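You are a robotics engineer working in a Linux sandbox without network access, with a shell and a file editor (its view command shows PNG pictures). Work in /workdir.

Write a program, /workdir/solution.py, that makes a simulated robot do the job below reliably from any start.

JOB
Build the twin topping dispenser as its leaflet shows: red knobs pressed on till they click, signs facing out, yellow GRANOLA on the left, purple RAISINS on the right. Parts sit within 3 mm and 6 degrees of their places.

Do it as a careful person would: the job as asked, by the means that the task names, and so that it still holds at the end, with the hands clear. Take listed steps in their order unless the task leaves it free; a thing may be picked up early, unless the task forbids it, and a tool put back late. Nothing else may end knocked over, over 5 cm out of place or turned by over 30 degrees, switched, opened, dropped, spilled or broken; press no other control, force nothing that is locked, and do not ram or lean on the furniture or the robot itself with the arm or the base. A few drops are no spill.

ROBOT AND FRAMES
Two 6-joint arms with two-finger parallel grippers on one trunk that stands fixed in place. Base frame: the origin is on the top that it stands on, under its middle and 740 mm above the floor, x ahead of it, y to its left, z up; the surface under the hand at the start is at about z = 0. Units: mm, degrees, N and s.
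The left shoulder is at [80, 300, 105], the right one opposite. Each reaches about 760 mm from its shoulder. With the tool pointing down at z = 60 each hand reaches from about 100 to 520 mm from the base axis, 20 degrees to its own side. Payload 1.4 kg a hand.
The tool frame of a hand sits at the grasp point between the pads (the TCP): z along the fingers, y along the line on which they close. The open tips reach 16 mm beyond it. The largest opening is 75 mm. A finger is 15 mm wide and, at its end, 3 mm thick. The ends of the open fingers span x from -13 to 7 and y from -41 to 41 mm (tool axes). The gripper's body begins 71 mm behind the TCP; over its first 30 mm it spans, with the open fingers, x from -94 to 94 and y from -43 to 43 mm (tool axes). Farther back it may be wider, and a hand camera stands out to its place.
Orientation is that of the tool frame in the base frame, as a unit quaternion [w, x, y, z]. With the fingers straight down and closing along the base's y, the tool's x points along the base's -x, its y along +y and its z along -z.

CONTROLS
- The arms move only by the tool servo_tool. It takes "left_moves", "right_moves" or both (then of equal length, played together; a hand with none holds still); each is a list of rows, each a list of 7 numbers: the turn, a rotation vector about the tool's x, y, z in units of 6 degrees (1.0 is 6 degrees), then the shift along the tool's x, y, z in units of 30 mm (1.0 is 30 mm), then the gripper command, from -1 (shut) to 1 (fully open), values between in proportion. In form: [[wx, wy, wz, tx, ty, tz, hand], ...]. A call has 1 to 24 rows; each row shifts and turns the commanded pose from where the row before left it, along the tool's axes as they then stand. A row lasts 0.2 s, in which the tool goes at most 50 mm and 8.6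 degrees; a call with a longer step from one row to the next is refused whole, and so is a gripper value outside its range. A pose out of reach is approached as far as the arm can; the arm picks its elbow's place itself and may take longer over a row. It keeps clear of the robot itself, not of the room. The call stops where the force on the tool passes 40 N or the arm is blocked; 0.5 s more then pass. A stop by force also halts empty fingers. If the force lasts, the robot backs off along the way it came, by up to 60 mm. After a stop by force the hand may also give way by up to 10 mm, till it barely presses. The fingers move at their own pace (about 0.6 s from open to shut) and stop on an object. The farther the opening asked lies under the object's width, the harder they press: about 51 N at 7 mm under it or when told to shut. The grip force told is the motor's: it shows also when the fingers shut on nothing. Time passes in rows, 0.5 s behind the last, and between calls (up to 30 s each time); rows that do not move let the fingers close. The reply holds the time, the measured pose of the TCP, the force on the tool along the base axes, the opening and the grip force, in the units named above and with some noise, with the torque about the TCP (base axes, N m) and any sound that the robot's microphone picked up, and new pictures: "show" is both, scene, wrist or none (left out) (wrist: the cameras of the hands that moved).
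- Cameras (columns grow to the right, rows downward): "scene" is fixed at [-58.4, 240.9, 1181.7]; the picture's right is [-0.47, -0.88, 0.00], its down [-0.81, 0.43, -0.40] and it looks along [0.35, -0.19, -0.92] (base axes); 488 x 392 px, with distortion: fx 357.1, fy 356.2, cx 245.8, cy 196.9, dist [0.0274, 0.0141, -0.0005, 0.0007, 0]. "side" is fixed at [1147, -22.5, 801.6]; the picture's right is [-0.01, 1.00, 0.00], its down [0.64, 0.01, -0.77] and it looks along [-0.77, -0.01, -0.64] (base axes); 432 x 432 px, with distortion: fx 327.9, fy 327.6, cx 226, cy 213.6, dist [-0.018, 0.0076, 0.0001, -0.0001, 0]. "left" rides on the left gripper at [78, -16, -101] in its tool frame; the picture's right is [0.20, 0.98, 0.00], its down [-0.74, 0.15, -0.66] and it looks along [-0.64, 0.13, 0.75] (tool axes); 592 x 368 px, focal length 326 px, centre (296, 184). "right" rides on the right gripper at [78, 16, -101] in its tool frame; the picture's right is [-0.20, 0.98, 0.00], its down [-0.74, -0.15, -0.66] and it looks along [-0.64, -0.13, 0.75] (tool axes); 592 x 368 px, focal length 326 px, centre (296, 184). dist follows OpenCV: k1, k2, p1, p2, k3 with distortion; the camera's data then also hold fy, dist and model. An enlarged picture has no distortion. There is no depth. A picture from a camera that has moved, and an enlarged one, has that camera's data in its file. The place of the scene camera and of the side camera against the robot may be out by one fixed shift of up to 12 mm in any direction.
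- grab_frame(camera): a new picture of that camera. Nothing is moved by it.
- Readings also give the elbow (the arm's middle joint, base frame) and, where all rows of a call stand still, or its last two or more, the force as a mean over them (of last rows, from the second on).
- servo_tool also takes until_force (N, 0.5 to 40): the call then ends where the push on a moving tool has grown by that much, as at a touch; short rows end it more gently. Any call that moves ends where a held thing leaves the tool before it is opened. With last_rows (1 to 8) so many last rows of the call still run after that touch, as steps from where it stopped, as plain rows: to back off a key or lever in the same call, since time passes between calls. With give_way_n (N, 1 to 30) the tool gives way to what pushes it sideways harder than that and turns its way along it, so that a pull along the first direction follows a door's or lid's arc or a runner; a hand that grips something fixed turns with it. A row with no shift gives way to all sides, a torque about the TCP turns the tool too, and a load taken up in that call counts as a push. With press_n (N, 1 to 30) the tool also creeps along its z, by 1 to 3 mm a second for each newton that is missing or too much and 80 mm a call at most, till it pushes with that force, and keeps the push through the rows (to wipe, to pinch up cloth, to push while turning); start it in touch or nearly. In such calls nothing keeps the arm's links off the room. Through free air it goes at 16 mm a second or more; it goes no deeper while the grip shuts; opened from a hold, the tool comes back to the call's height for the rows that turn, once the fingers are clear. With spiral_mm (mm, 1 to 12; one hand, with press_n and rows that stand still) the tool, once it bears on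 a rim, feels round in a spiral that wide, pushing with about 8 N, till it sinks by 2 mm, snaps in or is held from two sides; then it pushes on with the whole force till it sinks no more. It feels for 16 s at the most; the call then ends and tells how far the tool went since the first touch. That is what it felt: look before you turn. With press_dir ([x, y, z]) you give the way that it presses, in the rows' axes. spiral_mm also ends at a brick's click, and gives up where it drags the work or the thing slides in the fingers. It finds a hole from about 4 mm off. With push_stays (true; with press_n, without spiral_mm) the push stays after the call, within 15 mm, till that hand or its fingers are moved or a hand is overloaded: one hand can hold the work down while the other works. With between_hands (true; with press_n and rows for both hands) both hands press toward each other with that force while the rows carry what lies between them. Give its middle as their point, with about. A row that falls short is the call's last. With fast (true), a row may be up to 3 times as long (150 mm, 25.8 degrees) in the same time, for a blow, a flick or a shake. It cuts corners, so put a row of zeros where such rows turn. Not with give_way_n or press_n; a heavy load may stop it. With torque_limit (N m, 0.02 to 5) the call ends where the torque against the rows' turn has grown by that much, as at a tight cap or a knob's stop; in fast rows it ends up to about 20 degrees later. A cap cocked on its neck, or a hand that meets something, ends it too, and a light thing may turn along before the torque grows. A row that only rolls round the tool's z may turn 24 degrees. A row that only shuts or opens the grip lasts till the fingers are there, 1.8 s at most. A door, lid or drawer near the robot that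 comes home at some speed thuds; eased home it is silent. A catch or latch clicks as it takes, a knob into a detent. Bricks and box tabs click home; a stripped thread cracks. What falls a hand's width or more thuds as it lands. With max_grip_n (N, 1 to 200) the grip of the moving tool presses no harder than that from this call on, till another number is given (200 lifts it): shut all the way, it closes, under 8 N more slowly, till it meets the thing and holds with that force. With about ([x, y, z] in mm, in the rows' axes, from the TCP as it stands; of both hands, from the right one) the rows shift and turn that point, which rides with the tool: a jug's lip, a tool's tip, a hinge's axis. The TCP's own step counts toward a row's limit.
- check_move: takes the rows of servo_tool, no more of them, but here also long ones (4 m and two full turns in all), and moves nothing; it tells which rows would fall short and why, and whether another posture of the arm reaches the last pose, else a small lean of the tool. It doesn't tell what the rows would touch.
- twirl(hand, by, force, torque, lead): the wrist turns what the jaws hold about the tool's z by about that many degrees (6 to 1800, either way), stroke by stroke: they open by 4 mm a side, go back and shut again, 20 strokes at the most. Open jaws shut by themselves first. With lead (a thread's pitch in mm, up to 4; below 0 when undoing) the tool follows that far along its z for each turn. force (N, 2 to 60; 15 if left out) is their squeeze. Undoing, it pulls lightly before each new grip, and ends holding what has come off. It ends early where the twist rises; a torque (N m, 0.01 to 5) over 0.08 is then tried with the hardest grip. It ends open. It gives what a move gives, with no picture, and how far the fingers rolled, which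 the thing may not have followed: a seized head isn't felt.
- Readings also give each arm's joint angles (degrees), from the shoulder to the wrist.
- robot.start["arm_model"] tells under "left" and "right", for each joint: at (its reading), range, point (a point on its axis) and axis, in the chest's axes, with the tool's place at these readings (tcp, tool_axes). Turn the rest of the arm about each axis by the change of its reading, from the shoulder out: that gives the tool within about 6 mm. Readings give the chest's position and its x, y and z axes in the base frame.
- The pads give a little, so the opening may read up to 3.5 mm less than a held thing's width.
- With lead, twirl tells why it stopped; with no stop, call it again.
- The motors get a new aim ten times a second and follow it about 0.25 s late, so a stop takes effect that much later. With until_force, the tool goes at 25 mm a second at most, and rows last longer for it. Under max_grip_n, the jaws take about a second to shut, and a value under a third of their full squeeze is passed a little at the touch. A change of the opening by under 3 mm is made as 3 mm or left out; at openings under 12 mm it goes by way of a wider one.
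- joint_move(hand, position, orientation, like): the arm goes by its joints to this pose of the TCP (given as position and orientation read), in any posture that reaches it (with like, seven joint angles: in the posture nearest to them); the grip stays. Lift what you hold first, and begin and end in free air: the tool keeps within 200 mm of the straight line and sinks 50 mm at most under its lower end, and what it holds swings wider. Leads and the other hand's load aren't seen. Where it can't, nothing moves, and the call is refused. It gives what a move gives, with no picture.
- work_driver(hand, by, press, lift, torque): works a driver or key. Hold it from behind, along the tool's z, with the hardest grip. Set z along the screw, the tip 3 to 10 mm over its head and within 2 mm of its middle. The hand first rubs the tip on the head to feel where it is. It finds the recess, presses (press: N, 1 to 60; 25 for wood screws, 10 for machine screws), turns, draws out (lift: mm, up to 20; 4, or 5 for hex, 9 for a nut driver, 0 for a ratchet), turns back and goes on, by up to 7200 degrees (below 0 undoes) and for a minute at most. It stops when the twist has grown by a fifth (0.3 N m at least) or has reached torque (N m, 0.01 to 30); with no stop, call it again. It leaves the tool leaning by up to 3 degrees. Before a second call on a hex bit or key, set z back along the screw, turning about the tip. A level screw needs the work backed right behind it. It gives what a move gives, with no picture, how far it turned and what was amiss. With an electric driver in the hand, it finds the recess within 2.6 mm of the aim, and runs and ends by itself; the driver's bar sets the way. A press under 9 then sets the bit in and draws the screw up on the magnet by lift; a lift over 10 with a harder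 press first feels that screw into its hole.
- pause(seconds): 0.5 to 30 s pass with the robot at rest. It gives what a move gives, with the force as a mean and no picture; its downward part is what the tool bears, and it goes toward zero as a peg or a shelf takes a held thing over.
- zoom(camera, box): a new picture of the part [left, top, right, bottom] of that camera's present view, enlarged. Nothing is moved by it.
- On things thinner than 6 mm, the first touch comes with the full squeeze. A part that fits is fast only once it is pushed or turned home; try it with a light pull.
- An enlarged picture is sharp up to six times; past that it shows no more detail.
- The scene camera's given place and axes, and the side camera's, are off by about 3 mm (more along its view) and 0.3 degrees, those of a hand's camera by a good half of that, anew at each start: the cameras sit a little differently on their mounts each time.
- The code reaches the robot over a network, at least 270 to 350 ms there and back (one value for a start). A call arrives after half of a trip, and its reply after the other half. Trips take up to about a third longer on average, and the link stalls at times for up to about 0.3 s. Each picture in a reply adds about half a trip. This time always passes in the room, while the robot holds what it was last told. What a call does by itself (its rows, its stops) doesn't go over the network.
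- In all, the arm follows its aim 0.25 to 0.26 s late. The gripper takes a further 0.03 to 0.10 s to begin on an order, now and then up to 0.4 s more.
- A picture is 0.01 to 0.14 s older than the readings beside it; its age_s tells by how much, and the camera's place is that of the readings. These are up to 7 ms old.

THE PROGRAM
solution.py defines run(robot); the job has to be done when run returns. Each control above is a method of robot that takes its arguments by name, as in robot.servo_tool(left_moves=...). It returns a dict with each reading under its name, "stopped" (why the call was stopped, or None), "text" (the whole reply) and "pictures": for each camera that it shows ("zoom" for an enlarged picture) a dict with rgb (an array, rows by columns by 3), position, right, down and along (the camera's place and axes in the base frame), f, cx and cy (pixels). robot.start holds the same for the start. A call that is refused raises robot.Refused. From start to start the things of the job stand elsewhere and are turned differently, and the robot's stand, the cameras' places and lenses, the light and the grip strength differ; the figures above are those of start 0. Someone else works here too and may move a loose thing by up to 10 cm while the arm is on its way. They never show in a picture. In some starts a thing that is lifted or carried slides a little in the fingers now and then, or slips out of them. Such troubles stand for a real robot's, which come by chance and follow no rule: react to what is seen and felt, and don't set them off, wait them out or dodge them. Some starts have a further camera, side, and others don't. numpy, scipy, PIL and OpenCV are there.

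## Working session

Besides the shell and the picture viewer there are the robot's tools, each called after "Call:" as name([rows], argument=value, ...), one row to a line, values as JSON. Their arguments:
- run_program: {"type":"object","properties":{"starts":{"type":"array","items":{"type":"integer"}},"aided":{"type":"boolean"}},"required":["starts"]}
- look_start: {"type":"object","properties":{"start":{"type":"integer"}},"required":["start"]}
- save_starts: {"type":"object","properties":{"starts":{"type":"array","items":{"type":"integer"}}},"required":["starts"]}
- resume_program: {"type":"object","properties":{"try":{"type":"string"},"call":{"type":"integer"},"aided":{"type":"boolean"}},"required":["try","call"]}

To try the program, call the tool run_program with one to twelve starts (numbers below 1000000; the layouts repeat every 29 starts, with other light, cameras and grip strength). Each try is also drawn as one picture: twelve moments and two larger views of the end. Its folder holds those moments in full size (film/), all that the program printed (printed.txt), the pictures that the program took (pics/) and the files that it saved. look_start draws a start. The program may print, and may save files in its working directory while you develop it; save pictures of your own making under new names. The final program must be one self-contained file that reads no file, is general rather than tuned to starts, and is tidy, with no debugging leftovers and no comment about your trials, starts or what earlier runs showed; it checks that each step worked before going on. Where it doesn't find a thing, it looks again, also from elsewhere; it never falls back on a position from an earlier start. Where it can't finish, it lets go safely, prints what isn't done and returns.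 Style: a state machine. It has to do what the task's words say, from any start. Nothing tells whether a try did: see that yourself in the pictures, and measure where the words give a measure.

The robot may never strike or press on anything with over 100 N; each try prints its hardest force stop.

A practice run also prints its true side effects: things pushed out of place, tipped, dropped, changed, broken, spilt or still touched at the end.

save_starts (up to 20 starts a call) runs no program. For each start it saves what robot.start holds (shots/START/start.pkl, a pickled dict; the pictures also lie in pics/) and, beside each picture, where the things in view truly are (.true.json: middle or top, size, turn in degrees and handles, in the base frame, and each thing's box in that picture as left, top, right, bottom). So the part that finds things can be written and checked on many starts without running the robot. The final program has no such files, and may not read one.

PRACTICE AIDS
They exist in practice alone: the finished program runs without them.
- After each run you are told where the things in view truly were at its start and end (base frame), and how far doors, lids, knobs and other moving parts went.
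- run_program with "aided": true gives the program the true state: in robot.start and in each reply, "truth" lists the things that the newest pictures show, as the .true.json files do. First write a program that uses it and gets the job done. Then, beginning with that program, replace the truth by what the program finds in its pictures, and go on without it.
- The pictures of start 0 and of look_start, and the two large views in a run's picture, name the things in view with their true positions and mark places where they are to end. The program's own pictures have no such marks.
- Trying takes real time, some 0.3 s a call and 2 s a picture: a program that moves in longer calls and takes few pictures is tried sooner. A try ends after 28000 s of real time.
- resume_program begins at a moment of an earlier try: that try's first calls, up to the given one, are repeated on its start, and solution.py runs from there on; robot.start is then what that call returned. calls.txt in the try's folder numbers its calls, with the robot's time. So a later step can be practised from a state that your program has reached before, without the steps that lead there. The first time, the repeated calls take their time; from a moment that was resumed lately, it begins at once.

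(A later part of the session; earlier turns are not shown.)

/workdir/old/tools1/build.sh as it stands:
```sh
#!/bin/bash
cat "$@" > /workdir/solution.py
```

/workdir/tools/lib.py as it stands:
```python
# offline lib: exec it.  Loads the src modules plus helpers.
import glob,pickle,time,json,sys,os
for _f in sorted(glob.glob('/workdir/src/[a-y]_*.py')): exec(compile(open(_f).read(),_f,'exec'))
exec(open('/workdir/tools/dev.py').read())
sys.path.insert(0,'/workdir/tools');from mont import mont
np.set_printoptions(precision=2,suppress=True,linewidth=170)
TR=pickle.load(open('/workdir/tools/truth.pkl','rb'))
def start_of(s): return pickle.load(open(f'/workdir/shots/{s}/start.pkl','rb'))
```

Call:
run_program(starts=[146,147,119,122,104,0])

```text
start 146: the program ran to its end; ended at 552 s after 315 calls; force stops 0; side effects: none; picture: runs/050_start146/film.png
truly, at the start (base frame, mm): dispenser stand middle [290.0, -342.0, 54.0], turned 178.0 degrees; catch pan middle [396.0, 42.0, 11.0], turned -78.0 degrees; black chute middle [167.0, -149.0, 19.0], turned 1.0 degrees; wheel housing middle [284.0, -206.0, 20.0], turned 156.0 degrees; paddle wheel middle [490.0, -213.0, 21.0], turned -94.0 degrees; clear hopper middle [546.0, 39.0, 53.0], turned -177.0 degrees; granola sign middle [470.0, -332.0, 22.0], turned -90.0 degrees; hopper cover middle [484.0, -110.0, 16.0], turned 82.0 degrees; catch pan middle [354.0, -677.0, 11.0], turned -21.0 degrees; black chute middle [67.0, -489.0, 19.0], turned -114.0 degrees; wheel housing middle [333.0, -533.0, 20.0], turned -49.0 degrees; paddle wheel middle [485.0, -416.0, 21.0], turned -85.0 degrees; clear hopper middle [603.0, -648.0, 53.0], turned 77.0 degrees; raisins sign middle [522.0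, -332.0, 22.0], turned -90.0 degrees; hopper cover middle [485.0, -515.0, 16.0], turned -90.0 degrees; red knob middle [270.0, -78.0, 15.0], turned -60.0 degrees
truly, at the end (base frame, mm): dispenser stand middle [290.0, -342.0, 54.0], turned 178.0 degrees; catch pan middle [396.0, 42.0, 11.0], turned -78.0 degrees; black chute middle [167.0, -149.0, 19.0], turned 1.0 degrees; wheel housing middle [284.0, -206.0, 20.0], turned 156.0 degrees; paddle wheel middle [490.0, -213.0, 21.0], turned -94.0 degrees; clear hopper middle [546.0, 39.0, 53.0], turned -177.0 degrees; granola sign middle [458.0, -611.0, 2.0], turned -136.0 degrees; hopper cover middle [484.0, -110.0, 16.0], turned 82.0 degrees; catch pan middle [354.0, -677.0, 11.0], turned -21.0 degrees; black chute middle [67.0, -489.0, 19.0], turned -114.0 degrees; wheel housing middle [333.0, -533.0, 20.0], turned -49.0 degrees; paddle wheel middle [485.0, -416.0, 21.0], turned -85.0 degrees; clear hopper middle [603.0, -648.0, 53.0], turned 77.0 degrees; raisins sign middle [521.0, -332.0, 22.0], turned -90.0 degrees; hopper cover middle [485.0, -515.0, 16.0], turned -90.0 degrees; red knob middle [270.0, -78.0, 15.0], turned -60.0 degrees
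TIMEUP
placed 0 cpu 115 calls 315

start 147: the program ran to its end; ended at 532 s after 326 calls; force stops 0; side effects: none; picture: runs/050_start147/film.png
truly, at the start (base frame, mm): dispenser stand middle [328.0, -203.0, 54.0], turned -94.0 degrees; catch pan middle [198.0, 156.0, 11.0], turned 88.0 degrees; black chute middle [193.0, -15.0, 19.0], turned 2.0 degrees; wheel housing middle [325.0, 68.0, 20.0], turned 50.0 degrees; paddle wheel middle [490.0, -141.0, 21.0], turned -92.0 degrees; clear hopper middle [628.0, 91.0, 53.0], turned -20.0 degrees; granola sign middle [447.0, -224.0, 22.0], turned -90.0 degrees; hopper cover middle [464.0, 19.0, 16.0], turned -81.0 degrees; catch pan middle [330.0, -645.0, 11.0], turned 68.0 degrees; black chute middle [166.0, -430.0, 19.0], turned -15.0 degrees; wheel housing middle [156.0, -331.0, 20.0], turned -163.0 degrees; paddle wheel middle [482.0, -308.0, 21.0], turned -88.0 degrees; clear hopper middle [534.0, -555.0, 53.0], turned -18.0 degrees; raisins sign middle [499.0, -225.0, 22.0], turned -90.0 degrees; hopper cover middle [311.0, -469.0, 16.0], turned 104.0 degrees; red knob middle [80.0, -81.0, 15.0], turned -144.0 degrees
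truly, at the end (base frame, mm): dispenser stand middle [328.0, -203.0, 54.0], turned -94.0 degrees; catch pan middle [198.0, 156.0, 11.0], turned 88.0 degrees; black chute middle [193.0, -15.0, 19.0], turned 2.0 degrees; wheel housing middle [325.0, 68.0, 20.0], turned 50.0 degrees; paddle wheel middle [490.0, -141.0, 21.0], turned -92.0 degrees; clear hopper middle [628.0, 91.0, 53.0], turned -20.0 degrees; granola sign middle [392.0, -547.0, 2.0], turned -135.0 degrees; hopper cover middle [464.0, 19.0, 16.0], turned -81.0 degrees; catch pan middle [330.0, -645.0, 11.0], turned 68.0 degrees; black chute middle [166.0, -430.0, 19.0], turned -15.0 degrees; wheel housing middle [156.0, -331.0, 20.0], turned -163.0 degrees; paddle wheel middle [482.0, -308.0, 21.0], turned -88.0 degrees; clear hopper middle [534.0, -555.0, 53.0], turned -18.0 degrees; raisins sign middle [499.0, -225.0, 22.0], turned -90.0 degrees; hopper cover middle [265.0, -396.0, 16.0], turned 120.0 degrees; red knob middle [80.0, -81.0, 15.0], turned -144.0 degrees
TIMEUP
placed 0 cpu 125 calls 326

start 119: the program ran to its end; ended at 534 s after 300 calls; force stops 0; side effects: none; picture: runs/050_start119/film.png
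truly, at the start (base frame, mm): dispenser stand middle [233.0, 67.0, 54.0], turned -177.0 degrees; catch pan middle [385.0, 440.0, 11.0], turned 174.0 degrees; black chute middle [185.0, 254.0, 19.0], turned 143.0 degrees; wheel housing middle [377.0, 317.0, 20.0], turned -92.0 degrees; paddle wheel middle [466.0, 188.0, 21.0], turned -81.0 degrees; clear hopper middle [555.0, 510.0, 53.0], turned -149.0 degrees; granola sign middle [437.0, 72.0, 22.0], turned -67.0 degrees; hopper cover middle [485.0, 295.0, 16.0], turned -90.0 degrees; catch pan middle [326.0, -196.0, 11.0], turned -105.0 degrees; black chute middle [277.0, -83.0, 19.0], turned 52.0 degrees; wheel housing middle [178.0, -160.0, 20.0], turned -173.0 degrees; paddle wheel middle [482.0, -14.0, 21.0], turned -85.0 degrees; clear hopper middle [455.0, -343.0, 53.0], turned -122.0 degrees; raisins sign middle [484.0, 93.0, 22.0], turned -67.0 degrees; hopper cover middle [485.0, -115.0, 16.0], turned -90.0 degrees; red knob middle [203.0, 373.0, 15.0], turned 22.0 degrees
truly, at the end (base frame, mm): dispenser stand middle [233.0, 67.0, 54.0], turned -177.0 degrees; catch pan middle [385.0, 440.0, 11.0], turned 174.0 degrees; black chute middle [185.0, 254.0, 19.0], turned 143.0 degrees; wheel housing middle [377.0, 317.0, 20.0], turned -92.0 degrees; paddle wheel middle [466.0, 188.0, 21.0], turned -81.0 degrees; clear hopper middle [555.0, 510.0, 53.0], turned -149.0 degrees; granola sign middle [272.0, 343.0, 2.0], turned -85.0 degrees; hopper cover middle [485.0, 295.0, 16.0], turned -90.0 degrees; catch pan middle [326.0, -196.0, 11.0], turned -105.0 degrees; black chute middle [277.0, -83.0, 19.0], turned 52.0 degrees; wheel housing middle [178.0, -160.0, 20.0], turned -173.0 degrees; paddle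 wheel middle [482.0, -14.0, 21.0], turned -85.0 degrees; clear hopper middle [455.0, -343.0, 53.0], turned -122.0 degrees; raisins sign middle [485.0, 93.0, 22.0], turned -67.0 degrees; hopper cover middle [485.0, -115.0, 16.0], turned -90.0 degrees; red knob middle [203.0, 373.0, 15.0], turned 22.0 degrees
TIMEUP
placed 0 cpu 121 calls 300

start 122: the program ran to its end; ended at 521 s after 321 calls; force stops 0; side effects: none; picture: runs/050_start122/film.png
truly, at the start (base frame, mm): dispenser stand middle [327.0, -163.0, 54.0], turned -80.0 degrees; catch pan middle [363.0, 225.0, 11.0], turned 91.0 degrees; black chute middle [265.0, 91.0, 19.0], turned 5.0 degrees; wheel housing middle [170.0, 207.0, 20.0], turned 67.0 degrees; paddle wheel middle [379.0, 71.0, 21.0], turned -127.0 degrees; clear hopper middle [525.0, 263.0, 53.0], turned 82.0 degrees; granola sign middle [467.0, -124.0, 22.0], turned -91.0 degrees; hopper cover middle [492.0, 92.0, 16.0], turned -88.0 degrees; catch pan middle [289.0, -399.0, 11.0], turned 22.0 degrees; black chute middle [179.0, -140.0, 19.0], turned -93.0 degrees; wheel housing middle [106.0, -436.0, 20.0], turned 34.0 degrees; paddle wheel middle [493.0, -215.0, 21.0], turned -94.0 degrees; clear hopper middle [522.0, -556.0, 53.0], turned -101.0 degrees; raisins sign middle [519.0, -124.0, 22.0], turned -91.0 degrees; hopper cover middle [481.0, -420.0, 16.0], turned -157.0 degrees; red knob middle [142.0, -54.0, 15.0], turned -71.0 degrees
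truly, at the end (base frame, mm): dispenser stand middle [327.0, -163.0, 54.0], turned -80.0 degrees; catch pan middle [363.0, 225.0, 11.0], turned 91.0 degrees; black chute middle [265.0, 91.0, 19.0], turned 5.0 degrees; wheel housing middle [170.0, 207.0, 20.0], turned 67.0 degrees; paddle wheel middle [379.0, 71.0, 21.0], turned -127.0 degrees; clear hopper middle [525.0, 263.0, 53.0], turned 82.0 degrees; granola sign middle [285.0, -534.0, 2.0], turned -133.0 degrees; hopper cover middle [492.0, 92.0, 16.0], turned -88.0 degrees; catch pan middle [219.0, -368.0, 11.0], turned 45.0 degrees; black chute middle [179.0, -140.0, 19.0], turned -93.0 degrees; wheel housing middle [106.0, -436.0, 20.0], turned 34.0 degrees; paddle wheel middle [493.0, -215.0, 21.0], turned -94.0 degrees; clear hopper middle [522.0, -556.0, 53.0], turned -101.0 degrees; raisins sign middle [518.0, -124.0, 22.0], turned -91.0 degrees; hopper cover middle [481.0, -420.0, 16.0], turned -157.0 degrees; red knob middle [142.0, -54.0, 15.0], turned -71.0 degrees
TIMEUP
placed 0 cpu 89 calls 321

start 104: the program ran to its end; ended at 521 s after 273 calls; force stops 0; side effects: none; picture: runs/050_start104/film.png
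truly, at the start (base frame, mm): dispenser stand middle [287.0, -4.0, 54.0], turned 87.0 degrees; catch pan middle [451.0, 339.0, 11.0], turned -177.0 degrees; black chute middle [202.0, 282.0, 19.0], turned -153.0 degrees; wheel housing middle [376.0, 197.0, 20.0], turned 132.0 degrees; paddle wheel middle [467.0, 104.0, 21.0], turned -89.0 degrees; clear hopper middle [598.0, 355.0, 53.0], turned -52.0 degrees; granola sign middle [468.0, -1.0, 22.0], turned -106.0 degrees; hopper cover middle [485.0, 195.0, 16.0], turned -90.0 degrees; catch pan middle [282.0, -380.0, 11.0], turned -75.0 degrees; black chute middle [119.0, 0.0, 19.0], turned -169.0 degrees; wheel housing middle [280.0, -255.0, 20.0], turned 19.0 degrees; paddle wheel middle [488.0, -98.0, 21.0], turned -94.0 degrees; clear hopper middle [525.0, -361.0, 53.0], turned -97.0 degrees; raisins sign middle [518.0, -16.0, 22.0], turned -106.0 degrees; hopper cover middle [443.0, -215.0, 16.0], turned 96.0 degrees; red knob middle [183.0, 175.0, 15.0], turned 92.0 degrees
truly, at the end (base frame, mm): dispenser stand middle [287.0, -4.0, 54.0], turned 87.0 degrees; catch pan middle [451.0, 339.0, 11.0], turned -177.0 degrees; black chute middle [202.0, 282.0, 19.0], turned -153.0 degrees; wheel housing middle [376.0, 197.0, 20.0], turned 132.0 degrees; paddle wheel middle [467.0, 104.0, 21.0], turned -89.0 degrees; clear hopper middle [598.0, 355.0, 53.0], turned -52.0 degrees; granola sign middle [392.0, 556.0, 8.0], turned 76.0 degrees; hopper cover middle [485.0, 195.0, 16.0], turned -90.0 degrees; catch pan middle [282.0, -380.0, 11.0], turned -75.0 degrees; black chute middle [119.0, 0.0, 19.0], turned -169.0 degrees; wheel housing middle [280.0, -255.0, 20.0], turned 19.0 degrees; paddle wheel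 middle [488.0, -98.0, 21.0], turned -94.0 degrees; clear hopper middle [525.0, -361.0, 53.0], turned -97.0 degrees; raisins sign middle [519.0, -16.0, 22.0], turned -106.0 degrees; hopper cover middle [443.0, -215.0, 16.0], turned 96.0 degrees; red knob middle [183.0, 175.0, 15.0], turned 92.0 degrees
TIMEUP
placed 0 cpu 84 calls 273

start 0: the program ran to its end; ended at 533 s after 303 calls; force stops 0; side effects: none; picture: runs/050_start0/film.png
truly, at the start (base frame, mm): dispenser stand middle [334.0, 2.0, 54.0], turned -93.0 degrees; catch pan middle [353.0, 309.0, 11.0], turned -80.0 degrees; black chute middle [279.0, 196.0, 19.0], turned -69.0 degrees; wheel housing middle [104.0, 75.0, 20.0], turned 23.0 degrees; paddle wheel middle [492.0, 72.0, 21.0], turned -90.0 degrees; clear hopper middle [575.0, 398.0, 53.0], turned -156.0 degrees; granola sign middle [458.0, -7.0, 22.0], turned -102.0 degrees; hopper cover middle [485.0, 195.0, 16.0], turned -90.0 degrees; catch pan middle [406.0, -384.0, 11.0], turned -153.0 degrees; black chute middle [239.0, -218.0, 19.0], turned 164.0 degrees; wheel housing middle [323.0, -189.0, 20.0], turned 87.0 degrees; paddle wheel middle [480.0, -104.0, 21.0], turned -87.0 degrees; clear hopper middle [620.0, -384.0, 53.0], turned 120.0 degrees; raisins sign middle [509.0, -19.0, 22.0], turned -102.0 degrees; hopper cover middle [485.0, -215.0, 16.0], turned -90.0 degrees; red knob middle [138.0, 177.0, 15.0], turned 55.0 degrees
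truly, at the end (base frame, mm): dispenser stand middle [334.0, 2.0, 54.0], turned -93.0 degrees; catch pan middle [353.0, 309.0, 11.0], turned -80.0 degrees; black chute middle [279.0, 196.0, 19.0], turned -69.0 degrees; wheel housing middle [104.0, 75.0, 20.0], turned 23.0 degrees; paddle wheel middle [492.0, 72.0, 21.0], turned -90.0 degrees; clear hopper middle [575.0, 398.0, 53.0], turned -156.0 degrees; granola sign middle [507.0, -335.0, 2.0], turned 43.0 degrees; hopper cover middle [485.0, 195.0, 16.0], turned -90.0 degrees; catch pan middle [406.0, -384.0, 11.0], turned -153.0 degrees; black chute middle [239.0, -218.0, 19.0], turned 164.0 degrees; wheel housing middle [323.0, -189.0, 20.0], turned 87.0 degrees; paddle wheel middle [480.0, -104.0, 21.0], turned -87.0 degrees; clear hopper middle [623.0, -387.0, 53.0], turned 120.0 degrees; raisins sign middle [513.0, -19.0, 22.0], turned -102.0 degrees; hopper cover middle [485.0, -215.0, 16.0], turned -90.0 degrees; red knob middle [138.0, 177.0, 15.0], turned 55.0 degrees
TIMEUP
placed 0 cpu 74 calls 303
```

```bash
cd /workdir; for s in 146 147 119 122 104 0; do echo == $s; grep -E "RESULT|PRINT|CRASH" runs/050_start$s/log.txt | cut -c1-200; done
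```

```text
== 146
  83.7 c24 PRINT TURNED hopper [ 605.1 -656.4   52.9] [ 0.0 -3.5 -5.5 -7.6]
 198.4 c81 RESULT [-1, True, 0] STOOD 0.86 pre [-0.5 -0.1 -0.1 -0.4  0.7 -0.4] after [ 0.6  0.1  0.2 -1.2  0.9 -2.1] at [ 240.0 -140.0    0.0] hold [ 0.0  0.1 -1.0]
 234.3 c105 RESULT [-1, True, 0] STOOD 0.86 pre [-0.3  0.5 -0.3 -0.5 -0.2 -1.2] after [ 1.0 -0.2 -1.0  0.1  0.2 -1.8] at [ 480.0 -640.0    0.0] hold [ 0.0  0.4 -0.9]
 263.6 c128 RESULT [-1, True, 0] STOOD 0.86 pre [-0.5 -0.1 -0.1 -0.1 -0.8 -0.7] after [ 1.3 -0.2 -1.1 -0.8 -0.2 -1.7] at [ 480.0 -640.0    0.0] hold [ 0.0  0.4 -0.9]
 291.3 c151 RESULT [-1, True, 0] STOOD 0.85 pre [-0.1  0.2 -0.0  0.2  0.4 -0.7] after [ 0.9 -0.4 -1.0 -1.6  0.6 -1.4] at [ 480.0 -640.0    0.0] hold [ 0.0  0.4 -0.9]
 319.6 c174 RESULT [-1, True, 0] STOOD 0.85 pre [-0.3  0.2  0.2  0.3 -0.4 -0.6] after [ 0.7 -0.1 -0.6 -0.1 -0.0 -1.0] at [ 480.0 -640.0    0.0] hold [ 0.0  0.4 -0.9]
 348.2 c197 RESULT [-1, True, 0] STOOD 0.85 pre [-0.5  0.2  0.0 -0.4 -0.4 -0.2] after [ 0.3 -0.0 -0.9 -0.7  0.4 -1.2] at [ 480.0 -640.0    0.0] hold [ 0.0  0.4 -0.9]
 383.1 c221 RESULT [-1, True, 0] STOOD 0.87 pre [-1.5 -0.2  0.2 -0.1  0.0 -1.1] after [ 0.4  0.2 -0.5  0.0  0.7 -1.8] at [ 240.0 -140.0    0.0] hold [ 0.0  0.4 -0.9]
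 415.0 c243 RESULT [-1, True, 0] STOOD 0.85 pre [-0.1  0.5  0.0 -0.8  0.4 -0.7] after [ 0.6 -0.1 -0.7 -1.8  0.9 -1.3] at [ 480.0 -640.0    0.0] hold [ 0.0  0.4 -0.9]
 445.1 c268 RESULT [-1, True, 0] STOOD 0.86 pre [-0.3  0.2  0.0 -0.3  0.3 -0.7] after [ 0.8 -0.1 -0.9 -0.3  0.7 -1.5] at [ 480.0 -640.0    0.0] hold [ 0.0  0.4 -0.9]
 476.3 c291 RESULT [2, False, 14] FELL 0.26 pre [12.9  0.2  0.2  0.3 -1.8  0.6] after [0.3 0.2 0.1 0.2 0.6 2.1] at [ 480.0 -640.0    0.0] hold [ 0.0  0.4 -0.9]
 476.3 c291 PRINT set_down: the granola isn't where it was
== 147
 173.7 c72 RESULT [-1, True, 0] STOOD 0.85 pre [-1.2  0.1 -0.2  0.1  1.0 -1.4] after [ 0.2 -0.4 -0.1  1.1  1.0 -1.4] at [ 100.0 -540.0    0.0] hold [-0.0  0.1 -1.0]
 203.7 c95 RESULT [-1, True, 0] STOOD 0.86 pre [-0.9  0.2 -0.4  0.6  0.1 -1.5] after [ 0.4 -0.3 -0.6 -0.3  0.7 -2.0] at [ 400.0 -560.0    0.0] hold [-0.0  0.4 -0.9]
 228.7 c117 RESULT [-1, True, 0] STOOD 0.86 pre [-1.3 -0.1 -0.2  0.7  0.4 -1.1] after [ 0.3 -0.3 -0.6 -0.1  1.3 -2.0] at [ 400.0 -560.0    0.0] hold [ 0.0  0.4 -0.9]
 254.6 c140 RESULT [-1, True, 0] STOOD 0.86 pre [-0.6 -0.1 -0.0  0.0  0.6 -0.8] after [ 0.3 -0.4 -0.6 -0.1  0.9 -1.7] at [ 400.0 -560.0    0.0] hold [ 0.0  0.4 -0.9]
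 281.3 c164 RESULT [-1, True, 0] STOOD 0.86 pre [-1.0 -0.1  0.3 -0.7  1.5 -0.7] after [ 0.6 -0.5 -0.6 -0.4  2.2 -1.3] at [ 400.0 -560.0    0.0] hold [ 0.0  0.4 -0.9]
 306.9 c187 RESULT [-1, True, 0] STOOD 0.86 pre [-0.3  0.4  0.2 -0.2  0.5 -0.7] after [ 0.3 -0.6 -0.4 -1.6  0.7 -1.2] at [ 400.0 -560.0    0.0] hold [-0.0  0.4 -0.9]
 331.4 c209 RESULT [-1, True, 0] STOOD 0.86 pre [-0.7  0.1  0.2 -1.0  1.1 -0.4] after [ 0.2 -0.4 -0.3 -1.2  2.1 -1.3] at [ 400.0 -560.0    0.0] hold [ 0.0  0.4 -0.9]
 356.8 c232 RESULT [-1, True, 0] STOOD 0.86 pre [-0.3  0.3  0.2 -0.3  0.7 -0.3] after [ 0.1 -0.3 -0.5 -0.2  1.5 -0.8] at [ 400.0 -560.0    0.0] hold [ 0.0  0.4 -0.9]
 382.4 c255 RESULT [-1, True, 0] STOOD 0.86 pre [-0.5  0.1  0.3 -0.1  0.0 -0.3] after [ 0.1 -0.5 -0.4  0.1  0.7 -1.0] at [ 400.0 -560.0    0.0] hold [ 0.0  0.4 -0.9]
 409.3 c277 RESULT [2, False, 14] FELL 0.22 pre [12.8 -0.1  0.3  0.7  1.5  0.1] after [ 0.4 -0.2 -0.3  0.7  4.1  1.4] at [ 400.0 -560.0    0.0] hold [ 0.0  0.4 -0.9]
 409.3 c277 PRINT set_down: the granola isn't where it was
== 119
  60.2 c19 PRINT TURNED pan [397.5 429.0  10.9] [ 0.0 -6.1]
 192.2 c79 RESULT [-1, True, 0] STOOD 0.84 pre [-0.8  0.2  0.2 -0.5  1.1  0.0] after [ 0.5  0.8  0.4 -0.6  1.4 -0.1] at [120.0 560.0   0.0] hold [-0.0  0.3 -1.0]
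 223.0 c102 RESULT [-1, True, 0] STOOD 0.83 pre [-0.1 -0.2 -0.0  0.0 -0.7 -0.7] after [ 1.2  0.2  0.6 -0.3 -0.5 -2.2] at [300.0 340.0   0.0] hold [ 0.0  0.3 -1.0]
 254.9 c125 RESULT [-1, True, 0] STOOD 0.83 pre [-1.0 -0.0  0.1 -0.5  0.9  0.4] after [ 0.3  0.5  0.3 -0.3  1.1 -0.2] at [120.0 560.0   0.0] hold [ 0.0  0.3 -1.0]
 277.8 c146 RESULT [-1, True, 0] STOOD 0.83 pre [-0.2  0.1  0.0 -0.1  0.8  0.3] after [ 0.2  0.5 -0.1 -0.5  0.5  0.1] at [120.0 560.0   0.0] hold [ 0.0  0.3 -1.0]
 301.6 c168 RESULT [-1, True, 0] STOOD 0.83 pre [-0.5 -0.1 -0.1 -0.5  0.5  0.4] after [ 0.3  0.3 -0.4  0.1  0.3 -0.3] at [120.0 560.0   0.0] hold [ 0.0  0.3 -1.0]
 329.3 c188 RESULT [-1, True, 0] STOOD 0.83 pre [ 0.2 -0.1  0.1  0.6 -0.7 -0.6] after [ 1.1  0.4  0.3 -0.6 -0.2 -1.8] at [300.0 340.0   0.0] hold [ 0.0  0.3 -1.0]
 360.1 c210 RESULT [-1, True, 0] STOOD 0.84 pre [-1.0  0.2  0.3 -0.6  1.5  0.1] after [ 0.3  0.2  0.2 -0.4  1.6  0.1] at [120.0 560.0   0.0] hold [ 0.0  0.3 -1.0]
 392.4 c234 RESULT [-1, True, 0] STOOD 0.85 pre [ 0.3 -0.3  0.2  0.7 -1.7 -0.8] after [ 1.2  0.2  0.4  0.8 -1.4 -1.4] at [300.0 340.0   0.0] hold [ 0.0  0.3 -0.9]
 416.8 c253 RESULT [-1, True, 0] STOOD 0.78 pre [-1.4 -0.0  0.6 -1.5  0.4 -2.1] after [ 0.8  0.2  0.4 -1.3  0.4 -2.4] at [300.0 340.0   0.0] hold [ 0.0  0.3 -1.0]
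 443.6 c273 RESULT [2, False, 14] FELL 0.22 pre [13.6  0.8 -0.1 -0.7  0.0  2.2] after [ 0.4  0.2 -0.2  1.3 -1.3 -1.0] at [300.0 340.0   0.0] hold [-0.0  0.3 -1.0]
 443.6 c273 PRINT set_down: the granola isn't where it was
== 122
 205.6 c85 RESULT [-1, True, 0] STOOD 0.83 pre [-1.4  0.1  0.1 -0.0  1.8 -2.4] after [-0.2  0.0  0.6  0.3  0.8 -1.4] at [ 400.0 -340.0    0.0] hold [ 0.0  0.1 -1.0]
 235.0 c108 RESULT [-1, True, 0] STOOD 0.86 pre [ 0.5  0.0 -0.1  0.1  0.9 -0.8] after [ 0.4 -0.2 -0.3 -1.1  0.7 -1.6] at [ 400.0 -520.0    0.0] hold [-0.0  0.3 -1.0]
 261.9 c128 RESULT [-1, True, 0] STOOD 0.82 pre [-1.0 -0.2 -0.3 -0.1  2.0 -0.0] after [ 0.2 -0.3 -0.9 -0.7  2.4 -0.3] at [ 300.0 -540.0    0.0] hold [ 0.0  0.6 -0.8]
 285.4 c149 RESULT [-1, True, 0] STOOD 0.81 pre [-0.0 -0.2  0.0  0.4  1.6  0.4] after [-0.1 -0.3 -0.4  0.2  1.9  0.1] at [ 300.0 -540.0    0.0] hold [-0.0  0.6 -0.8]
 309.6 c171 RESULT [-1, True, 0] STOOD 0.80 pre [ 0.1 -0.1  0.2  0.3  1.7  0.3] after [ 0.1 -0.3 -0.4 -0.7  2.5 -0.3] at [ 300.0 -540.0    0.0] hold [-0.0  0.6 -0.8]
 334.1 c193 RESULT [-1, True, 0] STOOD 0.81 pre [-0.3 -0.3  0.1  0.1  2.5  0.2] after [ 0.1 -0.4 -0.6 -0.1  3.0 -0.3] at [ 300.0 -540.0    0.0] hold [-0.0  0.6 -0.8]
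 358.2 c214 RESULT [-1, True, 0] STOOD 0.81 pre [ 0.6 -0.3 -0.1 -0.2  2.5  0.0] after [ 0.0 -0.2 -0.3 -0.2  3.3  0.0] at [ 300.0 -540.0    0.0] hold [-0.0  0.6 -0.8]
 383.7 c236 RESULT [-1, True, 0] STOOD 0.81 pre [ 0.2  0.0  0.2 -0.3  1.0  0.2] after [-0.1 -0.4 -0.2 -0.1  1.7 -0.4] at [ 300.0 -540.0    0.0] hold [-0.0  0.6 -0.8]
 408.3 c258 RESULT [-1, True, 0] STOOD 0.82 pre [ 0.2 -0.0 -0.2  0.4  2.0  0.5] after [ 0.1 -0.3 -0.5  0.6  2.7  0.5] at [ 300.0 -540.0    0.0] hold [-0.0  0.6 -0.8]
 433.5 c279 RESULT [2, False, 14] FELL 0.27 pre [15.0  0.4  0.3 -0.2 -0.6  2.0] after [-0.3  2.9 -1.7  1.3  0.1  0.3] at [ 300.0 -540.0    0.0] hold [-0.0  0.6 -0.8]
 433.5 c279 PRINT set_down: the granola isn't where it was
== 104
 184.0 c68 PRINT grasp: the fingers met something
 255.8 c109 RESULT [-1, True, 0] STOOD 0.69 pre [-8.0  0.5 -0.1  0.2  2.2  0.2] after [ 1.3  0.3  1.3  0.9  3.1 -1.5] at [280.0 180.0   0.0] hold [-0.0  0.3 -1.0]
 291.5 c133 RESULT [-1, True, 0] STOOD 0.78 pre [-0.2 -0.0 -0.2  0.1  3.7 -0.2] after [ 1.1  0.1 -0.2  0.8  4.7 -1.2] at [300.0 280.0   0.0] hold [-0.0  0.4 -0.9]
 324.3 c154 RESULT [-1, True, 0] STOOD 0.82 pre [-1.3 -0.2  0.2  1.5  0.3 -1.3] after [ 0.6  0.0  0.8  2.9  1.7 -2.7] at [340.0 380.0   0.0] hold [ 0.0  0.3 -1.0]
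 371.3 c178 RESULT [-1, True, 0] STOOD 0.73 pre [-0.5  0.4  0.2 -0.7  1.1 -0.3] after [-0.6  0.5  0.4 -0.7  0.4 -0.8] at [240.0 380.0   0.0] hold [-0.0 -0.4 -0.9]
 407.3 c201 RESULT [-1, True, 0] STOOD 0.61 pre [ 0.1  0.2 -0.4 -0.4 -1.4  0.3] after [ 0.0 -0.5  0.5 -0.6 -2.5 -0.8] at [300.0 280.0   0.0] hold [ 0.0 -0.6 -0.8]
 440.4 c224 RESULT [-1, True, 0] STOOD 0.82 pre [ 1.1  0.1 -0.0  0.2 -1.5 -0.0] after [-0.5 -0.3  0.3  0.3 -2.0 -0.9] at [240.0 380.0   0.0] hold [ 0.0 -0.6 -0.8]
 473.1 c247 RESULT [-1, True, 0] STOOD 0.68 pre [-0.4  0.1 -0.5  0.7 -1.2 -0.1] after [-0.7 -0.4 -0.2  0.6 -2.7 -1.3] at [300.0 280.0   0.0] hold [ 0.0 -0.6 -0.8]
 493.9 c259 PRINT carry: the move stopped: stopped in row 14 (left hand): the held thing left the tool; the commanded pose is now the measured one
 504.5 c272 RESULT noplan
== 0
 189.7 c79 RESULT [-1, True, 0] STOOD 0.73 pre [-0.2  0.2  0.1 -1.9  0.6 -0.8] after [ 0.1  0.5  0.4 -2.2 -0.5 -1.2] at [ 340.0 -280.0    0.0] hold [-0.3 -0.0 -1.0]
 230.5 c104 RESULT [-1, True, 0] STOOD 0.64 pre [ 0.6 -0.1 -0.4  0.1 -2.6 -1.3] after [ 0.6 -0.2 -0.3  0.3 -2.9 -1.4] at [ 480.0 -340.0    0.0] hold [-0.0 -0.6 -0.8]
 259.5 c125 RESULT [-1, True, 0] STOOD 0.83 pre [ 0.5 -0.1  0.0 -0.3 -0.8 -0.2] after [-0.7  0.5  0.3 -0.0 -0.7 -1.2] at [ 220.0 -400.0    0.0] hold [ 0.0 -0.6 -0.8]
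 294.5 c149 RESULT [-1, True, 0] STOOD 0.78 pre [ 0.3 -0.1  0.0 -0.0  0.1 -0.8] after [-0.8  0.1 -0.1 -1.0 -0.5 -0.7] at [180.0   0.0   0.0] hold [ 0.0 -0.6 -0.8]
 322.9 c164 PRINT carry: the move stopped: stopped in row 9 (right hand): the held thing left the tool; the commanded pose is now the measured one
 391.9 c206 RESULT [-1, True, 0] STOOD 0.83 pre [ 0.6  0.2 -0.0 -1.3 -1.2 -0.7] after [-0.6  0.4 -0.6 -2.8 -1.5 -1.1] at [ 220.0 -400.0    0.0] hold [ 0.0 -0.6 -0.8]
 423.8 c229 RESULT [-1, True, 0] STOOD 0.69 pre [ 0.4  0.1  0.3  0.1  0.3 -0.1] after [ 0.6  0.1 -0.1 -0.5 -0.2 -1.0] at [ 340.0 -280.0    0.0] hold [ 0.0 -0.6 -0.8]
 452.2 c249 RESULT [-1, True, 0] STOOD 0.85 pre [ 0.1 -0.3 -0.0 -0.4 -0.1 -0.8] after [-0.5  0.5 -0.3  0.3 -0.8 -1.5] at [ 220.0 -400.0    0.0] hold [ 0.0 -0.5 -0.9]
 481.7 c272 RESULT [-1, True, 0] STOOD 0.83 pre [-0.4 -0.2 -0.1  0.1 -1.3  0.0] after [ 0.1  0.2 -0.7  0.5 -0.8 -0.7] at [ 480.0 -340.0    0.0] hold [ 0.0 -0.6 -0.8]
 505.6 c291 RESULT [2, False, 14] FELL 0.24 pre [13.5 -0.8  0.5  2.7 -2.0  9.2] after [-0.9 -0.3 -1.3  5.8 -4.9  2.0] at [ 480.0 -340.0    0.0] hold [-0.0 -0.3 -1.0]
 505.6 c291 PRINT set_down: the granola isn't where it was
```

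```bash
cd /workdir; ls src tools; cat tools/build.sh; diff -r /tmp/src048 src | head -200
```

```text
src:
a_base.py
b_shape.py
c_models.py
d_vision.py
e_arm.py
f_rig.py
g_kinds.py
h_plan.py
i_sight.py
j_job.py

tools:
all29.sh
armdata.pkl
bd.py
build.sh
c1.py
conf.txt
dev.py
dims.json
ends.py
fake.py
fall.py
fn.sh
harness.py
last.py
ld.py
lib.py
lk.py
mk.sh
mont.py
pano.py
pn.py
pv.py
sm.sh
sub.py
sum.sh
t1.py
t2.py
t3.py
t4.py
t5.py
t6.py
t7.py
t8.py
t9.py
tl.sh
truth.pkl
w1.py
w2.py
w3.py
w4.py
x1.py
x2.py
x3.py
x4.py
x5.py
x6.py
x7.py
x8.py
#!/bin/bash
# tidy final build
cd /workdir
python - <<'PY'
import glob
parts=[open(p).read().strip('\n') for p in sorted(glob.glob('/workdir/src/[a-y]_*.py'))]
open('/workdir/solution.py','w').write('\n\n\n'.join(parts)+'\n')
PY
python -m py_compile solution.py
diff -r /tmp/src048/g_kinds.py src/g_kinds.py
34c34
<         holds += [(moved(tool, point + first[3] * face - first[:3]), width, cost)] * int(tool[:3, 2] @ face < -0.75)
---
>         holds += [(moved(tool, point + first[3] * face - first[:3]), width, cost)] * int(tool[:3, 2] @ face < -0.7)
50c50
< HALF_TURN = turn(Z, 180)
---
> HALF_TURN, SOMERSAULT = turn(Z, 180), hinged((0, 0, 18), X, 180)
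115c115
<         + [h for side in (1, -1) for h in shallow(np.array([0, -1.4 * side, 29]), X, 50, side * Y, 3)]
---
>         + [h for face in (Y, -Y) for h in shallow(29 * Z - 1.4 * face, X, 50, face, 3)]
152a153,156
>         """A sign looks alike from all sides, so it is taken to have moved and turned as little as may be."""
>         if self.kind.name in SIGNS:
>             twins = [pose, pose @ HALF_TURN, pose @ SOMERSAULT, pose @ SOMERSAULT @ HALF_TURN]
>             pose = min((T for T in twins if T[2, 2] > -0.9), key=lambda T: sum(apart(T, self.pose)))
diff -r /tmp/src048/i_sight.py src/i_sight.py
215c215
<             if kind.name in ("stand", *SIGNS):
---
>             if kind.name == "stand":
217,218d216
<             if kind.name in SIGNS and pose[2, 2] < 0.9:
<                 pose = min(pose, pose @ hinged(kind.shape.middle, Y, 180), key=lambda T: apart(T, thing.pose)[0])
286c284
<                 or obscured(view.camera.pose[:3, 3], points[::6], self.hiders(sign)).mean() > 0.1:
---
>                 or obscured(view.camera.pose[:3, 3], points, self.hiders(sign)).reshape(18, -1).any(1).sum() > 1:
diff -r /tmp/src048/j_job.py src/j_job.py
9c9
< WALLWARD = 2.5 * Y
---
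> WALLWARD, TABLEWARD = 2.5 * Y, -1.0 * Z
229c229
<             sign.pose = sign.pose @ HALF_TURN
---
>             sign.pose = sign.pose @ (SOMERSAULT if sign.tumbled else HALF_TURN)
370c370
<         tool, thing.handled = thing.pose @ hold, True
---
>         tool, thing.handled = moved(thing.pose @ hold, TABLEWARD * (thing.kind.name in SIGNS and thing.tumbled)), True
436a437
>         """A sign that is stood on the table by its ends tips easily, so the fingers first ease off and then open wide."""
441c442,444
<         self.rig.grip(arm, spare(self.move.width, True))
---
>         tippy = parent is None and thing.kind.name in SIGNS and arm.gap > NARROWEST
>         for opening in (arm.gap + 2.5, spare(self.move.width)) if tippy else [spare(self.move.width, True)]:
>             self.rig.grip(arm, opening)
448c451
<         self.rig.line(arm, self.tool_at(np.zeros(3)))
---
>         self.rig.line(arm, self.tool_at(TABLEWARD * (thing.kind.name in SIGNS)))
```

```bash
cd /workdir; tools/build.sh; awk 'length>130' solution.py | wc -l; wc -l solution.py; cp solution.py /tmp/final051.py; rm -rf /tmp/src051; cp -r src /tmp/src051; (timeout 200 python tools/fake.py "[2]" pan wheel knob 2>&1 | tail -15)
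```

```text
0
3174 solution.py
most recent call last):
  File "/workdir/src/j_job.py", line 43, in step
    self.state = self.state()
                 ~~~~~~~~~~^^
  File "/workdir/src/j_job.py", line 755, in review
    arm = self.face(np.vstack([apply(t.pose, t.shape.skin[:12]) for t in parts]), near, near + 320,
                    ~~~~~~~~~^^^^^^^^^^^^^^^^^^^^^^^^^^^^^^^^^^^^^^^^^^^^^^^^^^^
    return _nx.concatenate(arrs, 0, dtype=dtype, casting=casting)
           ~~~~~~~~~~~~~~~^^^^^^^^^^^^^^^^^^^^^^^^^^^^^^^^^^^^^^^
ValueError: need at least one array to concatenate
```

```bash
cd /workdir; grep -n "" runs/050_start104/log.txt | awk -F: '$1>0' | tail -40 | cut -c1-260; cat runs/050_start104/printed.txt | tail -10
```

```text
267: 456.9 c236   look53 le 0.2s d [-0.2 -0.0  0.4 -0.1  0.3  0.2] *56/0.66 hop 468/0.25
268: 461.1 c237    mv l n13 lag [ 0.2 -0.4  0.1  0.9 -0.2  1.5] F [-2.5  0.8 -0.9] gap 49.0
269: 461.1 c237 == set_down granola left st None relay cost 0.0 w 50 [ 0.0  0.0 20.0] [0.0 0.0 0.0] cpu 75
270: 462.2 c238    mv l n1 lag [ 0.0  0.5 -0.2 -2.1  0.0 -2.6] F [ 2.6 -0.7  0.9] gap 49.0
271: 463.3 c239    mv l n1 lag [-0.2  0.1  0.3  0.8  0.4  0.6] F [0.4 0.4 2.9] gap 49.0
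272: 463.3 c240   look54 le 0.3s d [-0.2 -0.0 -0.1  0.1 -0.1 -0.0] *56/0.69 hop 283/0.35
273: 466.1 c241    mv l n5 lag [-0.3  0.2 -0.1  0.6 -0.7 -0.5] F [ 0.4 -0.1  0.5] gap 49.0
274: 467.1 c242    mv l n1 lag [-0.0  0.1  0.1 -1.1 -0.6 -0.9] F [-1.3 -0.7  0.5] gap 49.0
275: 469.4 c244    mv l n1 lag [-0.1 -0.1  0.3  0.6  0.8  1.2] F [-0.1  0.7  0.7] gap 52.1
276: 470.9 c245    mv l n1 lag [-0.2 -0.2  0.3  0.4  0.1 -0.6] F [-0.8  0.1 -0.7] gap 68.0
277: 473.1 c246    mv l n6 lag [-0.1 -0.3  0.3 -0.0 -0.4  0.2] F [ 0.2  0.4 -1.1] gap 68.0
278: 473.1 c247 RESULT [-1, True, 0] STOOD 0.68 pre [-0.4  0.1 -0.5  0.7 -1.2 -0.1] after [-0.7 -0.4 -0.2  0.6 -2.7 -1.3] at [300.0 280.0   0.0] hold [ 0.0 -0.6 -0.8]
279: 473.1 c248   look55 le 0.3s d [ 0.0  0.0 -0.4 -0.9  0.7 -0.0] *62/0.49 hop 389/0.35
280: 473.1 c248 == approach granola left st None relay cost 0.0 w 50 [ 0.0  0.0 20.0] [0.0 0.0 0.0] cpu 76
281: 473.1 c249   look56 le 0.2s d [-0.0  0.0 -0.3 -0.0  0.1 -0.0] *62/0.52 hop 389/0.34
282: 478.4 c250    mv l n7 lag [-0.0  0.0 -0.1  0.5 -0.6  0.4] F [-1.8 -0.6 -0.7] gap 68.0
283: 478.4 c251   look57 le 0.2s d [-0.0 -0.0 -0.0  0.1  0.2 -0.0] *57/0.62 
284: 478.4 c251 == grasp granola left st None relay cost 0.0 w 50 [ 0.0  0.0 20.0] [0.0 0.0 0.0] cpu 77
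285: 480.7 c252    mv l n3 lag [-0.2 -0.5  0.1 -0.0  0.0  0.8] F [ 0.0 -0.4  1.0] gap 68.0
286: 482.5 c253    mv l n4 lag [ 0.1 -0.4  0.4  0.2 -0.4  1.4] F [ 0.2 -0.5  1.2] gap 68.0
287: 483.6 c254    mv l n1 lag [-0.1  0.1 -0.0  0.4  0.3  0.8] F [ 1.5 -0.2  0.4] gap 68.0
288: 485.4 c255    mv l n1 lag [-0.1 -0.1  0.1  0.8 -0.4 -0.4] F [ 0.1 -0.4  0.9] gap 49.0
289: 487.1 c256    mv l n4 lag [-0.1 -0.1 -0.4  0.3  0.1  0.6] F [ 0.0 -0.7 -1.2] gap 49.0
290: 487.1 c256 == carry granola left st None relay cost 0.0 w 50 [ 0.0  0.0 20.0] [0.0 0.0 0.0] cpu 77
291: 487.1 c257   look58 le 0.2s d [-1.6 -0.4 -0.4  0.2 -1.6  0.4] *54/0.79 
292: 493.9 c259 STOP stopped in row 14 (left hand): the held thing left the tool; the commanded pose is now the measured one
293: 493.9 c259 HEARD heard: thud
294: 493.9 c259 PRINT carry: the move stopped: stopped in row 14 (left hand): the held thing left the tool; the commanded pose is now the measured one
295: 493.9 c259 == recover granola left st None relay cost 11.8 w 50 [ 0.0  0.0 20.0] [0.0 0.0 0.0] cpu 79
296: 493.9 c259   FORGET granola [347.2 431.6 224.3]
297: 495.0 c260    mv l n1 lag [-0.1  0.1 -0.1  0.2 -0.2  0.0] F [-0.1  0.6 -0.9] gap 0.0
298: 497.3 c261    mv l n7 lag [-0.2  0.1  0.2 -0.0  0.2 -0.7] F [-0.8  1.0 -1.6] gap 0.0
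299: 497.3 c261 == survey cpu 79
300: 504.5 c263    mv l n27 lag [-0.1 -0.2  0.1 -0.7  0.1 -0.7] F [0.0 1.0 1.2] gap 0.0
301: 504.5 c272   ADD granola [393.1 569.0   2.0] 1.45 
302: 504.5 c272 RESULT noplan
303: 504.5 c272 == choose cpu 84
304: 504.5 c272 == confirm cpu 84
305: 520.4 c273 TIMEUP
306: 520.4 c273 RSS 275 MB
TIMEUP
placed 0 cpu 84 calls 273
```

```bash
cd /workdir; sed -n 735,800p src/j_job.py; cat tools/fake.py | tail -40
```

```text
    def recover(self):
        arm, carrier = self.move.arm if self.move else None, self.carrier
        if carrier and carrier.gap < 1:
            self.lose(carrier)
        elif self.snapped or carrier and self.tugs:
            return self.leave_knob
        elif isinstance(self.trouble, Lost):
            self.sight.forget(self.trouble.thing)
        for each in self.arms:
            each.trim = np.zeros(6)
            if each.jolted or each is arm and self.bench.room(each, each.q[None])[0] < 6:
                self.back_off(each)
        return self.survey

    def review(self):
        """Look over the parts that could have been nudged since they were put in."""
        self.reviews += 1
        for (names, near), station in itertools.product(((("hopper", "cover"), 300), (("pan",), 220)), range(2)):
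            parts = [t for t in self.bench.things if t.station == station and t.kind.name in names]
            front = -self.bench.stand.pose[:3, 1]
            arm = self.face(np.vstack([apply(t.pose, t.shape.skin[:12]) for t in parts]), near, near + 320,
                            lambda lines: 2 * lines @ unit(front + 0.5 * Z))
            for thing in parts:
                self.sight.look(thing, arm, afar=True)
                if not self.sits(thing) and self.reviews < 3:
                    self.move, self.station = None, station
                    return self.examine(thing, unit(arm.camera.pose[:3, 3] - thing.middle))
        return self.finish

    def give_up(self):
        parts = ", ".join(name for name, _ in self.open_seats())
        print(f"not done: {parts} and the steps that follow" if parts else "not checked to the end")
        for step in [self.lay_aside] * bool(self.carrier) + [self.finish]:
            try:
                step()
            except Exception as setback:
                self.note(setback)

    def finish(self):
        for arm in self.arms:
            self.travel(arm, outward(arm, HOME))


def run(robot):
    job = Job(robot)
    while job.state:
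        job.step()
    b=job.bench
    for arm in job.arms:
        goal=outward(arm,ASIDE if arm.load is None else HOME)
        if norm(arm.goal-goal)>1: job.travel(arm,goal)
    if not b.things:
        for k,T in truth_poses(TR[job.n]): job.sight.add(b.kinds[k],moved(T,SH))
        y=(b.all('cover')[0].pose[1,3]+b.all('cover')[1].pose[1,3])/2;job.sight.add(b.kinds['leaflet'],flat(558,y,-90))
        ys=[t.middle[1] for t in b.things];c=b.chart;g=np.moveaxis(np.indices(c.SIZE),0,-1)*c.CELL+c.LOW
        c.cells=np.uint8(np.where((g[...,0]<760)&(g[...,0]>-60)&(g[...,1]>min(ys)-110)&(g[...,1]<max(ys)+110),1,2));c.measure()
        while 'knob' in job.sight.missing():
            t=Thing(b.kinds['knob'],np.eye(4));sp=min(b.free_spots(t),key=lambda p:norm(p-(200,min(ys)+150)));job.sight.add(t.kind,flat(*sp,0))
        for t in b.things: t.proven=True
        for arm in job.arms: job.travel(arm,outward(arm,HOME))
    for t in b.lost[:]: job.sight.add(t.kind,flat(*t.pose[:2,3],yaw_of(t.pose))@t.kind.rests[0]);t.proven=True
    if job.carrier: return job.carry if job.fumbles<3 else job.lay_aside
    return job.choose
Job.survey=survey
_print=print;out=[]
def print(*a):
    t=' '.join(map(str,a))
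    if not re.match(r'\w+ \d: \[|lettering',t): out.append('<'+t+'>')
_note=Job.note
def note(s,e):
    if not isinstance(e,Setback): _print(traceback.format_exc()[-700:]);raise SystemExit
    _note(s,e)
Job.note=note
def simulate(n):
    r=Fake(n);job=r.job=Job(r);job.n=n;job.sight.views=[None];t0=time.process_time();out.clear()
    while job.state:
        name=job.state.__name__;m=job.move
        if VERB: _print(name,m and (m.thing.kind.name,m.arm.name,job.station,round(m.cost,1)))
        if name in('release','leave_knob','set_down','shove'): out.append(dict(release='',leave_knob='' if job.hold else 'U',set_down='R',shove='P')[name]+m.thing.kind.name[:3]+m.arm.name[0].upper()+'%.0f'%m.cost)
        if name=='recover': pickle.dump(([(t.kind.name,t.pose,t.station) for t in job.bench.things]),open('/tmp/fake%d.pkl'%n,'wb'))
        job.step()
    z=np.array([v for k,v in HZ]);zz=' '.join('%s%d'%(k[:2],max(v for kk,v in HZ if kk==k)) for k in dict(HZ));HZ.clear()
    _print(n,'rows',len(z),[int((z>h).sum()) for h in (150,250,350,450)],zz)
    _print(n,'t%d cpu%d'%(r.t,time.process_time()-t0),' '.join(k for k,_ in itertools.groupby(out))[:900],flush=True)
if __name__=='__main__':
    STEPS=tuple(s for s in STEPS if s[0] not in sys.argv[2:])
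    for n in eval(sys.argv[1]): simulate(n)
```

```bash
cd /workdir
cmp solution.py /tmp/final051.py && echo same
```

```text
same
```

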